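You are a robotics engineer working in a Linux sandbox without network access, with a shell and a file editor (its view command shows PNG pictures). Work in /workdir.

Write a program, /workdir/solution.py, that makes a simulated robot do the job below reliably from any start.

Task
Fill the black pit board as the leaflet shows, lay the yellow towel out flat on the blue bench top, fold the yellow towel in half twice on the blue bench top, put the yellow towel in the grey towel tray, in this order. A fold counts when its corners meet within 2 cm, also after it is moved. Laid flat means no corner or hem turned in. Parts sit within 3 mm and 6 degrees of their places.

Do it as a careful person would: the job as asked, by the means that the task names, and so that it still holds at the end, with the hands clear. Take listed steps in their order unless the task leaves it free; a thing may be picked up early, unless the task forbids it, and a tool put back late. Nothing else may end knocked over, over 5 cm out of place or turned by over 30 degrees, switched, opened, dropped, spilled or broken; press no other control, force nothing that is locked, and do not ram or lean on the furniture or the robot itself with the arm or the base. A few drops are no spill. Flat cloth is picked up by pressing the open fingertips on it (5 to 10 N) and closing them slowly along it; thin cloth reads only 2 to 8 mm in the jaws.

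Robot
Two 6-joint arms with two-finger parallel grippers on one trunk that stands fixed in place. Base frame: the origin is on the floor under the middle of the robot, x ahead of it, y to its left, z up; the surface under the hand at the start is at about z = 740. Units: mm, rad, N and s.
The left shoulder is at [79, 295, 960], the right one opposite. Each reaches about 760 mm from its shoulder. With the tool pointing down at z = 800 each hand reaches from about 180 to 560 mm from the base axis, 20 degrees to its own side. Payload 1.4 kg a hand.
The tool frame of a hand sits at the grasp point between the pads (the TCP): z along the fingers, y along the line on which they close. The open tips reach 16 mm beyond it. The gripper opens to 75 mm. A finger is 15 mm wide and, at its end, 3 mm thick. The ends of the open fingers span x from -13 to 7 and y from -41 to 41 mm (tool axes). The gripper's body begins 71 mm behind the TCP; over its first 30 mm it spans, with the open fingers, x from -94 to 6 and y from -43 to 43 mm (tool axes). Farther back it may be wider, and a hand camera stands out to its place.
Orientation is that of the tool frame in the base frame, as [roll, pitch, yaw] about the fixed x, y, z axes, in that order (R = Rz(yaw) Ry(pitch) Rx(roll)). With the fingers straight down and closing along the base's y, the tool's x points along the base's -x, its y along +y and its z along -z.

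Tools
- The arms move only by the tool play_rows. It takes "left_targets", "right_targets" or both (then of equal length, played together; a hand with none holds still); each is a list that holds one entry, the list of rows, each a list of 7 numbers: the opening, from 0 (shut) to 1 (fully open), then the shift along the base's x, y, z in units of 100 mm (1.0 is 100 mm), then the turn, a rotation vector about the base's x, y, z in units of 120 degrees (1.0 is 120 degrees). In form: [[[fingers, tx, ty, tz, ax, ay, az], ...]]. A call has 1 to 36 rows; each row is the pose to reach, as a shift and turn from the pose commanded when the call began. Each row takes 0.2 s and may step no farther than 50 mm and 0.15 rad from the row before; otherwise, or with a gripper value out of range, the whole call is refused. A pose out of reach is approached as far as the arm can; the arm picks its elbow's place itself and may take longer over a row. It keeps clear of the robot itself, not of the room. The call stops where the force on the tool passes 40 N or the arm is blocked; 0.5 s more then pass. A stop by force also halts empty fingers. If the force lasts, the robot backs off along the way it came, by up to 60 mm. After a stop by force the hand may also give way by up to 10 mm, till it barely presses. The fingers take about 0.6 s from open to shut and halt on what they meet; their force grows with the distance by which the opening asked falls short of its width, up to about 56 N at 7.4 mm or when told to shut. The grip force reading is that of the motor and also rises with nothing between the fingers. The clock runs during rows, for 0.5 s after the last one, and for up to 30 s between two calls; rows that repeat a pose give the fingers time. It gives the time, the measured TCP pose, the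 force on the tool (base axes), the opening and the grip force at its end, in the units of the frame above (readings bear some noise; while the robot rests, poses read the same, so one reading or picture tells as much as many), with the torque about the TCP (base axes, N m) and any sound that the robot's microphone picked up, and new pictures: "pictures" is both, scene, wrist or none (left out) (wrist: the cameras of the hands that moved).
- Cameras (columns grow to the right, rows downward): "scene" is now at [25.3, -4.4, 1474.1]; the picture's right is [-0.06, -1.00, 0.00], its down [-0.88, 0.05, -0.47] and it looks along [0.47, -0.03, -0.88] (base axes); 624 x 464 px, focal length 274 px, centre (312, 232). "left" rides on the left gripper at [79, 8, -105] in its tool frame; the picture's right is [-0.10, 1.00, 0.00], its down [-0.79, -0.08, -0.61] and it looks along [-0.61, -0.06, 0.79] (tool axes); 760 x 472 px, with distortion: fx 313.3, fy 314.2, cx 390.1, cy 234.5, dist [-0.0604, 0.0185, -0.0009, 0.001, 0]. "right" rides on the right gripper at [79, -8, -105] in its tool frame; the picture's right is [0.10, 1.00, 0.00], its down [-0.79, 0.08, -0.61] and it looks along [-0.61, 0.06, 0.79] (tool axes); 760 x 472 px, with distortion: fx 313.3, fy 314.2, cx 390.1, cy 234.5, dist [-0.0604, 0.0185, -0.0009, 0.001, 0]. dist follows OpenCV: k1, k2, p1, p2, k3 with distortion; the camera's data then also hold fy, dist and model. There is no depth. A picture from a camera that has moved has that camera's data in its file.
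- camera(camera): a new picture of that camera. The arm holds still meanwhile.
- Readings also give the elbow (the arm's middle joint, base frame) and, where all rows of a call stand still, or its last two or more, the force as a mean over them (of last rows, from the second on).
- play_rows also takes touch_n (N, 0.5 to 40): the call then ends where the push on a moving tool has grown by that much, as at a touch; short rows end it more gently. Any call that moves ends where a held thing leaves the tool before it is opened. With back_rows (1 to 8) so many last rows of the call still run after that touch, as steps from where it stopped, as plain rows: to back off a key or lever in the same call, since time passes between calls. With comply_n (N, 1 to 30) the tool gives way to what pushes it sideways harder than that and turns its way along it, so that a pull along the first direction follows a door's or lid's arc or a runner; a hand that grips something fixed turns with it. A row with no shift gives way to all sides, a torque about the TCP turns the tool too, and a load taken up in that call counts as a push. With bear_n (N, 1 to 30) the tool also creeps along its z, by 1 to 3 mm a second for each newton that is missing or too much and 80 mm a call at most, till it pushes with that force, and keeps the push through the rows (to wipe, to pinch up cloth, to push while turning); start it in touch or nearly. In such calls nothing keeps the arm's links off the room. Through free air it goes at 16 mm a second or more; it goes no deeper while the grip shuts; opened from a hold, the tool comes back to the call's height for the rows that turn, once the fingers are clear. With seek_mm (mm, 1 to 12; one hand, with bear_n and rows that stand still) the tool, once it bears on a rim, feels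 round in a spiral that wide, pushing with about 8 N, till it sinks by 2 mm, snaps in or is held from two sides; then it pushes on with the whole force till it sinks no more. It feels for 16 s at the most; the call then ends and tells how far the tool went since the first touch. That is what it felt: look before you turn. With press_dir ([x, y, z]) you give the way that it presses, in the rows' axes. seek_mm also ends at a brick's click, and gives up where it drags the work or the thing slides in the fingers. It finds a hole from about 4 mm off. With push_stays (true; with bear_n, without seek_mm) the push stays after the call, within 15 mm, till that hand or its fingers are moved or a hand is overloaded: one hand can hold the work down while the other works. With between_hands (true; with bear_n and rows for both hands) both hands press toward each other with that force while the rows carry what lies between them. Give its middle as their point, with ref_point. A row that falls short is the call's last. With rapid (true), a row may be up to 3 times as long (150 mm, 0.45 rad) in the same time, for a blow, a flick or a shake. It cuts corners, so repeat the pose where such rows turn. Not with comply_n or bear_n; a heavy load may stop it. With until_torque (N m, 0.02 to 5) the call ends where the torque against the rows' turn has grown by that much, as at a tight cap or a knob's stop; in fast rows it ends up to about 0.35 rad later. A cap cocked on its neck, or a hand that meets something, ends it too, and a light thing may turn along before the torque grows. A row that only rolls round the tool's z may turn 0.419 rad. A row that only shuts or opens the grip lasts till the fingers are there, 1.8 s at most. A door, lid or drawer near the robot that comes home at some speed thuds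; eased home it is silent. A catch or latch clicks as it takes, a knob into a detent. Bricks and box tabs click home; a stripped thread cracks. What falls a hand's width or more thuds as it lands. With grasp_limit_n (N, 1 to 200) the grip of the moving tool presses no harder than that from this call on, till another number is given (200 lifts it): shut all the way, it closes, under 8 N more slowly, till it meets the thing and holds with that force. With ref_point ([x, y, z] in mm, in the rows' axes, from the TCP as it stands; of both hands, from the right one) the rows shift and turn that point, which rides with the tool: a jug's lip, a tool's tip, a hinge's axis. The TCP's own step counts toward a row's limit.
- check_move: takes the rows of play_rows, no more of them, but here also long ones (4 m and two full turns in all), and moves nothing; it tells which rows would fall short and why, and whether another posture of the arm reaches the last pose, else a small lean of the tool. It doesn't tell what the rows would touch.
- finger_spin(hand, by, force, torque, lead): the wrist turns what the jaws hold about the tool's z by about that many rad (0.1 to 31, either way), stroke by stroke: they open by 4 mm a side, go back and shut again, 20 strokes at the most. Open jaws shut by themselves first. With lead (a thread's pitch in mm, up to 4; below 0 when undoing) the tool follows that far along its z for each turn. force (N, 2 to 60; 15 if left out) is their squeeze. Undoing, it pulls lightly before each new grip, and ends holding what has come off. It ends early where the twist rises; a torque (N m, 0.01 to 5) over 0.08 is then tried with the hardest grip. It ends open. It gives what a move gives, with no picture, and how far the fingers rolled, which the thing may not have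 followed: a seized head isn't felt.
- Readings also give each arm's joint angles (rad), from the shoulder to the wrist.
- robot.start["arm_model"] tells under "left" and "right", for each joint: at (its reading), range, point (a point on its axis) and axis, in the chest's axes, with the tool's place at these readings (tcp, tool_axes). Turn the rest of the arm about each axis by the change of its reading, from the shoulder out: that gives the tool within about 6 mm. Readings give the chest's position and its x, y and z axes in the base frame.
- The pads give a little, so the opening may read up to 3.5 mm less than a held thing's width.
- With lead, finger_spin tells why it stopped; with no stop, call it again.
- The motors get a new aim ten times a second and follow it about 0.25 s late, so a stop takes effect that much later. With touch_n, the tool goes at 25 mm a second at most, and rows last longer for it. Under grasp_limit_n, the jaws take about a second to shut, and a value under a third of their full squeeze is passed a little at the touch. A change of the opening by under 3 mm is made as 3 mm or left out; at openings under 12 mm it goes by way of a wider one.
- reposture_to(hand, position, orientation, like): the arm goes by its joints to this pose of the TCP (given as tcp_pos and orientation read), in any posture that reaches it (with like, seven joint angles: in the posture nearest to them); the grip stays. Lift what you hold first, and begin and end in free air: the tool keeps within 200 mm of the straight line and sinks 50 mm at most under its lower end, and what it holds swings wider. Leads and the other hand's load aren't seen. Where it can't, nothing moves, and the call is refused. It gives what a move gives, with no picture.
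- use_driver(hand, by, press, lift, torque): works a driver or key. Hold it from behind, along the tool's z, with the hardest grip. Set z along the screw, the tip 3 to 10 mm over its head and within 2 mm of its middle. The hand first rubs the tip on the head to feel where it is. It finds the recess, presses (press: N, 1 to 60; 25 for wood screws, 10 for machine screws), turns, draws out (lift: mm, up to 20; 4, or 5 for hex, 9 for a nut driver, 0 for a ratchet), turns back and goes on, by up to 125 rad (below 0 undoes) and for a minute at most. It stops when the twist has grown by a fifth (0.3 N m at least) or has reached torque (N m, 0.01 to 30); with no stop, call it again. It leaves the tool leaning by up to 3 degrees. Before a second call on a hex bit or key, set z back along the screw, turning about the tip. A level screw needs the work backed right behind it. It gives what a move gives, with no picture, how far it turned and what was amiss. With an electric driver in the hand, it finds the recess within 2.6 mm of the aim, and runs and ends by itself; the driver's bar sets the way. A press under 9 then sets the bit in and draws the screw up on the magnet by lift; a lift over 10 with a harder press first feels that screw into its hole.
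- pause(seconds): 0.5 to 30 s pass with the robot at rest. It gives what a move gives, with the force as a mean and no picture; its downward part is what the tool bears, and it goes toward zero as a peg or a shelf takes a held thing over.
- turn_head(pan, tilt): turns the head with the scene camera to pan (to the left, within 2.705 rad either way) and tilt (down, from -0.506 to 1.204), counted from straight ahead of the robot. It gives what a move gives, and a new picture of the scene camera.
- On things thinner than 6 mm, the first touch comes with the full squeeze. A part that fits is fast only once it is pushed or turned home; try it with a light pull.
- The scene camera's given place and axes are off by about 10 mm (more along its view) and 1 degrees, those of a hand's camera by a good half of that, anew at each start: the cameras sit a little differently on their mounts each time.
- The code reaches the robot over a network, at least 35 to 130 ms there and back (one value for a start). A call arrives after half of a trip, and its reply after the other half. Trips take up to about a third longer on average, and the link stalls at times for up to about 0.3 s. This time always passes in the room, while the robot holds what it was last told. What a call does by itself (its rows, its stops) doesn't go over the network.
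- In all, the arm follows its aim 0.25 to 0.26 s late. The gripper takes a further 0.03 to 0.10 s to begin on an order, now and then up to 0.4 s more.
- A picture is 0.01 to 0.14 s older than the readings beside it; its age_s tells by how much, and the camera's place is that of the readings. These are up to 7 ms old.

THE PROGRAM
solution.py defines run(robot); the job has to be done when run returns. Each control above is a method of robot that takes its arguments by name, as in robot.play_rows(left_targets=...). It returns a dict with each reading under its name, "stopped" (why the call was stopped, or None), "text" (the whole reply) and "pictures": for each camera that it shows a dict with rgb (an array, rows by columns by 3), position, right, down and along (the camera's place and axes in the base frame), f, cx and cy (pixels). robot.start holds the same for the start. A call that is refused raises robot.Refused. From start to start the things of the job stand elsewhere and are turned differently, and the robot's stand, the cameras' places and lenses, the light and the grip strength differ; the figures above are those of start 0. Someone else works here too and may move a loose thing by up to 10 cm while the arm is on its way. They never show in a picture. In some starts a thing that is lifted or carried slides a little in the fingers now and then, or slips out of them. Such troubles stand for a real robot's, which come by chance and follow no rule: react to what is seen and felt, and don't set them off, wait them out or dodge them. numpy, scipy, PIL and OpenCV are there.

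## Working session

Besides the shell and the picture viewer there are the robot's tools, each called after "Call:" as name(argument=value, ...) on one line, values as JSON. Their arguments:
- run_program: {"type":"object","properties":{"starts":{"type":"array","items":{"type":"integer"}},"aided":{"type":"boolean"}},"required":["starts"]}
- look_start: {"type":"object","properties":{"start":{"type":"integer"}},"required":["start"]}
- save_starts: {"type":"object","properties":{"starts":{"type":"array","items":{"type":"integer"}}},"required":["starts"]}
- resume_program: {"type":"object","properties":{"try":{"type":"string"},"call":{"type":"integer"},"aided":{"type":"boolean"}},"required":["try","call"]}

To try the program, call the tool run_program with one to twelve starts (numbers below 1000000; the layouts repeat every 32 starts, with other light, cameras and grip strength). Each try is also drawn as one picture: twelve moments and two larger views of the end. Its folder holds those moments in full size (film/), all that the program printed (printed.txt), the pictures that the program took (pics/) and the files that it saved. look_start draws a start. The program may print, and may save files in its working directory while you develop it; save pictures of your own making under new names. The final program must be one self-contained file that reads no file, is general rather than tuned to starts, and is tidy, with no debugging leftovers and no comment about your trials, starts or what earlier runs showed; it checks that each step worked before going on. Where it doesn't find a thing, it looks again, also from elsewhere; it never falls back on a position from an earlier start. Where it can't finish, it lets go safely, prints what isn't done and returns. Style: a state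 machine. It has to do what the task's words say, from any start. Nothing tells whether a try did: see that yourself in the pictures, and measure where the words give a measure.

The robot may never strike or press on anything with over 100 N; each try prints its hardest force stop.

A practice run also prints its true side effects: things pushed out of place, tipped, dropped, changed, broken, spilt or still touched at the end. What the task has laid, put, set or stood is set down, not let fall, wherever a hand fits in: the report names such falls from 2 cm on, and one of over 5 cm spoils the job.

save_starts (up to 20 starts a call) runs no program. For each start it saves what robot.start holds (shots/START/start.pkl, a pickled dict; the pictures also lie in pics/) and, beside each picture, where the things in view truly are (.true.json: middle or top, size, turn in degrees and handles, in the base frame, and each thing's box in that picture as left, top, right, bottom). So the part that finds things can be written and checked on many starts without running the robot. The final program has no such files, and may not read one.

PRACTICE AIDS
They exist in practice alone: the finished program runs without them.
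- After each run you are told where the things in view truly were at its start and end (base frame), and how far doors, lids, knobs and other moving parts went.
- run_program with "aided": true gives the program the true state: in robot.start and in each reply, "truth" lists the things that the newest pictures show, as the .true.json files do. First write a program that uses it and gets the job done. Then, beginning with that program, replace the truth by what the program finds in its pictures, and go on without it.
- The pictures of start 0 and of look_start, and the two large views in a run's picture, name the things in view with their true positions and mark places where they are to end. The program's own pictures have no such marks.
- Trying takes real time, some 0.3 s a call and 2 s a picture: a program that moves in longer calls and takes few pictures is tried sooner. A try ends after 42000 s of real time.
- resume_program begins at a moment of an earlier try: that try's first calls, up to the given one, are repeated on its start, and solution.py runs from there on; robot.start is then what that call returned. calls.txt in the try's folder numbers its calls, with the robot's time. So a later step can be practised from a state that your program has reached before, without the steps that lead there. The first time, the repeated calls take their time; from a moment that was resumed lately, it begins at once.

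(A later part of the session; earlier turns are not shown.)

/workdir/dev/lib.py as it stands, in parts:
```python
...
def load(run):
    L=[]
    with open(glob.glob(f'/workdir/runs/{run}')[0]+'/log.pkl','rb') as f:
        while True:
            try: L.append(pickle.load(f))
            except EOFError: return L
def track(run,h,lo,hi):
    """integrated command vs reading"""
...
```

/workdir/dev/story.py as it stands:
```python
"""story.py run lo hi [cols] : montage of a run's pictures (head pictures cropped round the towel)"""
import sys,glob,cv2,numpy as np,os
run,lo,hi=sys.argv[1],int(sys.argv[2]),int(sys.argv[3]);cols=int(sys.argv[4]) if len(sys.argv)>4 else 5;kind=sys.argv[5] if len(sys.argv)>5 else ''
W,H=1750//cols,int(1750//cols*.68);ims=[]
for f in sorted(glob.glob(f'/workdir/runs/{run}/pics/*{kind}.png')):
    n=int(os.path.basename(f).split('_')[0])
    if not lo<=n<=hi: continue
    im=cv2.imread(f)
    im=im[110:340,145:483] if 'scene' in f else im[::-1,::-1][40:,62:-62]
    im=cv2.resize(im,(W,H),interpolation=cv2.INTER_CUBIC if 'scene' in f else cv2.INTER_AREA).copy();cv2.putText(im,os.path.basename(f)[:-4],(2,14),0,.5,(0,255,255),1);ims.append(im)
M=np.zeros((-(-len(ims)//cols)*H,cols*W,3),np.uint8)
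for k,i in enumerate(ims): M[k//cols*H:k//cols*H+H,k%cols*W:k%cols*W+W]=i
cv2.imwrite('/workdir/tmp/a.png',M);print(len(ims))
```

```bash
cd /workdir; for s in 1 33 65 97 129 161 193 225; do echo == $s; tail -n +5 runs/011_start$s/log.txt | grep 'flat\|MISS\|shut\|stop\|Trouble\|LEANT\|no way' | sed -E 's/^ *[0-9]+ +[0-9.]+ #//; s/, \[[-0-9., ]*\]\)/)/g; s/array//g; s/\[\[.*\]\] sides/sides/; s/([0-9]\.[0-9])[0-9]+/\1/g' | cut -c1-130; done
```

```text
== 1
40   shut [('l', -0.9, 3.8)] [([-4.1, -3. ,  3.3])]
48   shut [('r', 3.8, 4.3)] [([-12.5,  -0.9,   1.4])]
56 flat open 1.0 top 752.0 sides [296. 297. 291. 293.]
62   shut [('l', 65.6, 0.0), ('r', 0.4, 3.1)] [([-70.9,  -3.4, -38.2]), ([-9.6,  4.7,  4.4])]
70 flat open 0.4 top 780.0 sides [235. 213. 288. 281.]
76   shut [('l', 25.3, 0.0), ('r', 116.3, 0.0)] [([-13.4,  -1. , -21.6]), ([ -21.1,   11.8, -120.6])]
    release(mover,[L,R],22);mover.park();c=towel(mover,'once');say('MISS1 along',(c[1]-c[0])@-n,(c[2]-c[3])@-n,'across',(c[1]-c[0]
    raise Trouble("there is no clear way for the arm")
<run_path>.Trouble: there is no clear way for the arm
== 33
40   shut [('l', -1.2, 3.8)] [([-4. , -0.5,  3.5])]
48   shut [('r', 2.9, 3.8)] [([-11.3,  -2.1,   1.7])]
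56 flat open 1.0 top 749.0 sides [298. 296. 292. 294.]
62   shut [('l', 0.9, 3.4), ('r', 1.6, 3.6)] [([-1.2,  3.8, -0.4]), ([-5.1, -6.6,  0.9])]
72 MISS1 along 10.9 12.3 across -1.7 4.1
77   shut [('r', 6.0, 8.0)] [([-4.6,  5.3, -5.1])]
88 MISS2 46.0 [[-12.0, 10.0], [-12.0, -3.0], [28.0, -12.0], [-4.0, 6.0]]
96   shut [('r', 7.4, 8.4)] [([-10. ,  -0.1,  -5.2])]
105 MISS3 162.5 [[-40.0, -1.0], [-46.0, -11.0], [115.0, 12.0], [-29.0, 0.0]]
== 65
38   shut [('l', 0.0, 3.5)] [([-6.4, -2.5,  3.5])]
46   shut [('r', 3.2, 3.7)] [([-9.6, -1.7,  0.7])]
54 flat open 0.9 top 749.0 sides [298. 295. 290. 294.]
60   shut [('l', 1.3, 3.1), ('r', 33.2, 0.0)] [([-14.6,  -1.9,   5.9]), ([-56.1,   9.7,  -9.4])]
68 flat open 0.4 top 783.0 sides [258. 290. 245. 224.]
71   stop: stopped in row 1 (left hand): the arm was blocked (hand on the other arm); the commanded pose is now the measured one
    raise Trouble("the arm met something")
<run_path>.Trouble: the arm met something
== 97
36   shut [('l', -0.7, 3.8)] [([-4.9, -1.6,  3.5])]
44   shut [('r', 3.2, 4.8)] [([-14.1,  -0.1,   2.7])]
52 flat open 0.9 top 750.0 sides [296. 297. 289. 291.]
58   shut [('l', 1.4, 4.0), ('r', 1.6, 4.2)] [([-4.3,  6. ,  0.7]), ([-6.8, -9. ,  1.9])]
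68 MISS1 along 9.0 17.9 across -1.6 1.6
73   shut [('r', 7.7, 7.8)] [([-1.3,  1. , -7.8])]
84 MISS2 61.2 [[-16.0, 9.0], [-16.0, 2.0], [38.0, -18.0], [-7.0, 6.0]]
92   shut [('r', 11.1, 12.8)] [([-13. ,  13.6,  -8.2])]
101 MISS3 58.5 [[-11.0, 10.0], [-15.0, 6.0], [33.0, -24.0], [-7.0, 7.0]]
== 129
38   shut [('l', -0.0, 4.0)] [([-4.6, -3.6,  2.6])]
46   shut [('r', 2.7, 4.3)] [([-9.9, -0.9,  1.5])]
54 flat open 0.9 top 757.0 sides [296. 295. 291. 288.]
60   shut [('l', 117.8, 0.0), ('r', 95.9, 0.0)] [([-93.6,  -1.5, -85.6]), ([-84.5,   6.9, -65.3])]
68 flat open 0.9 top 757.0 sides [296. 295. 291. 288.]
74   shut [('l', 1.9, 4.0), ('r', 0.9, 5.0)] [([-3.2,  2.9, -0.5]), ([-5.3, -5.2,  1.8])]
84 MISS1 along 70.6 55.1 across 2.1 6.9
89   shut [('r', 5.1, 8.9)] [([-6. ,  6.2, -3.8])]
100 MISS2 94.2 [[-35.0, 20.0], [-33.0, 5.0], [49.0, -21.0], [19.0, -4.0]]
108   shut [('r', 10.7, 10.6)] [([-10.3,  15.2,  -8.6])]
117 MISS3 74.0 [[-28.0, 9.0], [-20.0, -6.0], [46.0, 4.0], [3.0, -8.0]]
== 161
38   shut [('l', 2.8, 4.0)] [([-11.1,  -2.5,   2.9])]
46   shut [('r', 3.0, 4.3)] [([-9.7, -0.9,  1. ])]
54 flat open 0.9 top 755.0 sides [296. 295. 289. 293.]
60   shut [('l', 2.5, 3.4), ('r', 2.5, 3.4)] [([-2.8,  5.2, -1.4]), ([-5.9, -9.2,  0.4])]
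70 MISS1 along 70.3 61.8 across 2.8 9.4
75   shut [('r', 5.3, 7.8)] [([-5.3,  6.7, -4.1])]
86 MISS2 105.3 [[-33.0, -2.0], [-26.0, -18.0], [71.0, 21.0], [-12.0, -0.0]]
94   shut [('r', 8.2, 7.8)] [([-11.9,  -1. ,  -5.5])]
103 MISS3 249.5 [[-61.0, -90.0], [-50.0, -114.0], [53.0, 91.0], [58.0, 114.0]]
== 193
36   shut [('l', 0.2, 4.0)] [([-5.2, -1.6,  2.7])]
44   shut [('r', 3.0, 3.5)] [([-13.3,  -0.8,   2.6])]
52 flat open 0.8 top 776.0 sides [298. 236. 290. 203.]
58   shut [('l', 1.2, 3.8), ('r', 1.5, 3.2)] [([-9.7, -4.6,  3.6]), ([-10.4,   4.5,   3.5])]
66 flat open 0.8 top 773.0 sides [298. 264. 288. 198.]
72   shut [('l', 2.7, 6.0), ('r', 1.5, 5.8)] [([-5.3,  6.6, -0.3]), ([-5.8, -5.7,  1.5])]
82 MISS1 along 90.9 98.9 across -36.1 -33.1
87   shut [('r', 5.5, 7.8)] [([-6.6,  5. , -4.1])]
98 MISS2 77.1 [[-4.0, 13.0], [-38.0, -13.0], [38.0, -32.0], [4.0, 32.0]]
106   shut [('r', 12.9, 19.0)] [([-10.6,   8.8, -10.7])]
115 MISS3 64.5 [[1.0, 11.0], [-31.0, -13.0], [17.0, -26.0], [14.0, 29.0]]
== 225
38   shut [('l', -0.2, 4.0)] [([-3.6, -1. ,  2.2])]
46   shut [('r', 3.1, 3.8)] [([-10.9,  -0.6,   1.5])]
54 flat open 1.0 top 749.0 sides [298. 295. 294. 294.]
60   shut [('l', 1.5, 4.0), ('r', 1.7, 4.0)] [([-4.3,  5.9,  0.4]), ([-9.7, -7.8,  3.3])]
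70 MISS1 along 50.2 56.9 across 13.4 18.5
75   shut [('r', 5.6, 4.8)] [([-5.4,  4.3, -4.5])]
86 MISS2 171.0 [[-57.0, 31.0], [-17.0, -31.0], [91.0, -42.0], [-17.0, 42.0]]
94   shut [('r', 12.9, 14.7)] [([ -9.8,  16.7, -10.9])]
103 MISS3 108.9 [[-18.0, 36.0], [-23.0, -22.0], [39.0, -52.0], [3.0, 38.0]]
```

```bash
cd /workdir
for s in 33 161 225; do echo == $s; grep 'flat\|ridge\|over\|once\|twice' runs/011_start$s/log.txt | sed -E 's/^ *[0-9]+ +[0-9.]+ #//; s/ sides.*//'; done; python - <<'P'
exec(open('/workdir/dev/lib.py').read())
track('011_start129','left',53,60)
L=load('011_start129')
for k in (54,55,56): print(k+1,L[k][2]['text'].split('\n')[0],[l for l in L[k][2]['text'].split('\n') if ':' not in l or len(l)>90][:3])
P
python dev/story.py 011_start161 66 200 6
```

```text
== 33
56 flat open 1.0 top 749.0 [[381, 212, 744], [676, 191, 747], [656, -100, 749], [362, -85, 743]]
65 ridge open 0.14 top 980.0 [[566, 201, 836], [607, 190, 837], [560, -62, 774], [536, -60, 772]]
67 over open 0.51 top 766.0 [[508, 197, 743], [518, 198, 751], [488, -98, 755], [476, -93, 744]]
72 once open 0.51 top 769.0 [[508, 197, 743], [519, 198, 751], [489, -98, 754], [477, -93, 744]]
80 ridge2 open 0.13 top 1110.0 [[525, 98, 963], [541, 115, 981], [497, 56, 973], [520, 85, 963]]
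83 over2 open 0.26 top 783.0 [[490, 72, 744], [502, 71, 755], [509, 31, 743], [493, 64, 743]]
88 twice open 0.27 top 778.0 [[490, 73, 744], [503, 71, 755], [509, 31, 743], [493, 64, 743]]
== 161
54 flat open 0.99 top 755.0 [[377, 206, 745], [671, 183, 750], [649, -105, 749], [356, -89, 743]]
63 ridge open 0.16 top 921.0 [[515, 196, 778], [574, 186, 775], [536, -106, 780], [491, -95, 779]]
65 over open 0.48 top 765.0 [[440, 199, 744], [510, 191, 745], [474, -104, 748], [413, -89, 743]]
70 once open 0.49 top 770.0 [[440, 199, 744], [510, 191, 745], [475, -103, 748], [414, -89, 743]]
78 ridge2 open 0.11 top 1060.0 [[494, 101, 902], [517, 132, 921], [476, 56, 909], [476, 75, 894]]
81 over2 open 0.25 top 791.0 [[461, 79, 743], [477, 70, 754], [432, -22, 743], [459, 58, 743]]
86 twice open 0.28 top 776.0 [[462, 79, 743], [478, 70, 754], [432, -22, 743], [459, 58, 743]]
== 225
54 flat open 1.0 top 749.0 [[402, 228, 746], [694, 185, 744], [654, -106, 749], [363, -67, 743]]
63 ridge open 0.14 top 1014.0 [[588, 229, 886], [641, 186, 878], [569, -53, 803], [510, -36, 796]]
65 over open 0.48 top 776.0 [[481, 212, 743], [528, 191, 743], [467, -95, 743], [416, -68, 743]]
70 once open 0.5 top 765.0 [[481, 212, 743], [529, 192, 743], [472, -93, 743], [418, -67, 743]]
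78 ridge2 open 0.13 top 1084.0 [[398, 144, 863], [469, 145, 909], [449, 102, 907], [410, 135, 861]]
81 over2 open 0.28 top 786.0 [[404, 151, 743], [458, 95, 744], [456, -11, 743], [388, 113, 743]]
86 twice open 0.28 top 786.0 [[404, 152, 743], [459, 99, 747], [456, -11, 743], [388, 114, 743]]
53 play 16 t102.2 step [-316.   124.9  474. ] read [ 284.4  300.4 1309.6] lag [-228.6   59.1   97.7] F [0.1, -1.2, -0.4] w 39.9 
55 play 16 t106.1 step [ 420.5 -136.5 -372.7] read [704.4 166.1 937.1] lag [-229.1   61.3   97.9] F [-5.3, 1.0, -0.4] w 39.9 
56 play 0 t110.2 step [0. 0. 0.] read [705.2 165.3 937.8] lag [-228.3   60.5   98.6] F [-1.6, 1.8, -0.7] w 39.9 
57 play 13 t113.4 step [  3.   -3.5 -34.7] read [707.  160.5 894.8] lag [-229.5   59.2   90.3] F [3.2, -0.9, 1.3] w 39.9 
58 play 13 t116.8 step [ 2.6  1.  -1.2] read [708.2 160.8 893.9] lag [-230.9   58.5   90.5] F [1.4, -0.3, 0.5] w 39.9 
59 play 5 t118.4 step [0. 0. 0.] read [709.9 160.  886.7] lag [-229.2   57.7   83.3] F [-2.8, 1.0, -0.1] w 39.9 
60 play 2 t119.8 step [0. 0. 0.] read [709.1 161.4 878.6] lag [-230.    59.1   75.2] F [-5.7, 0.7, -0.6] w 0.0 
55 time: 106.1 []
56 time: 110.2 []
57 time: 113.4 []
15
```

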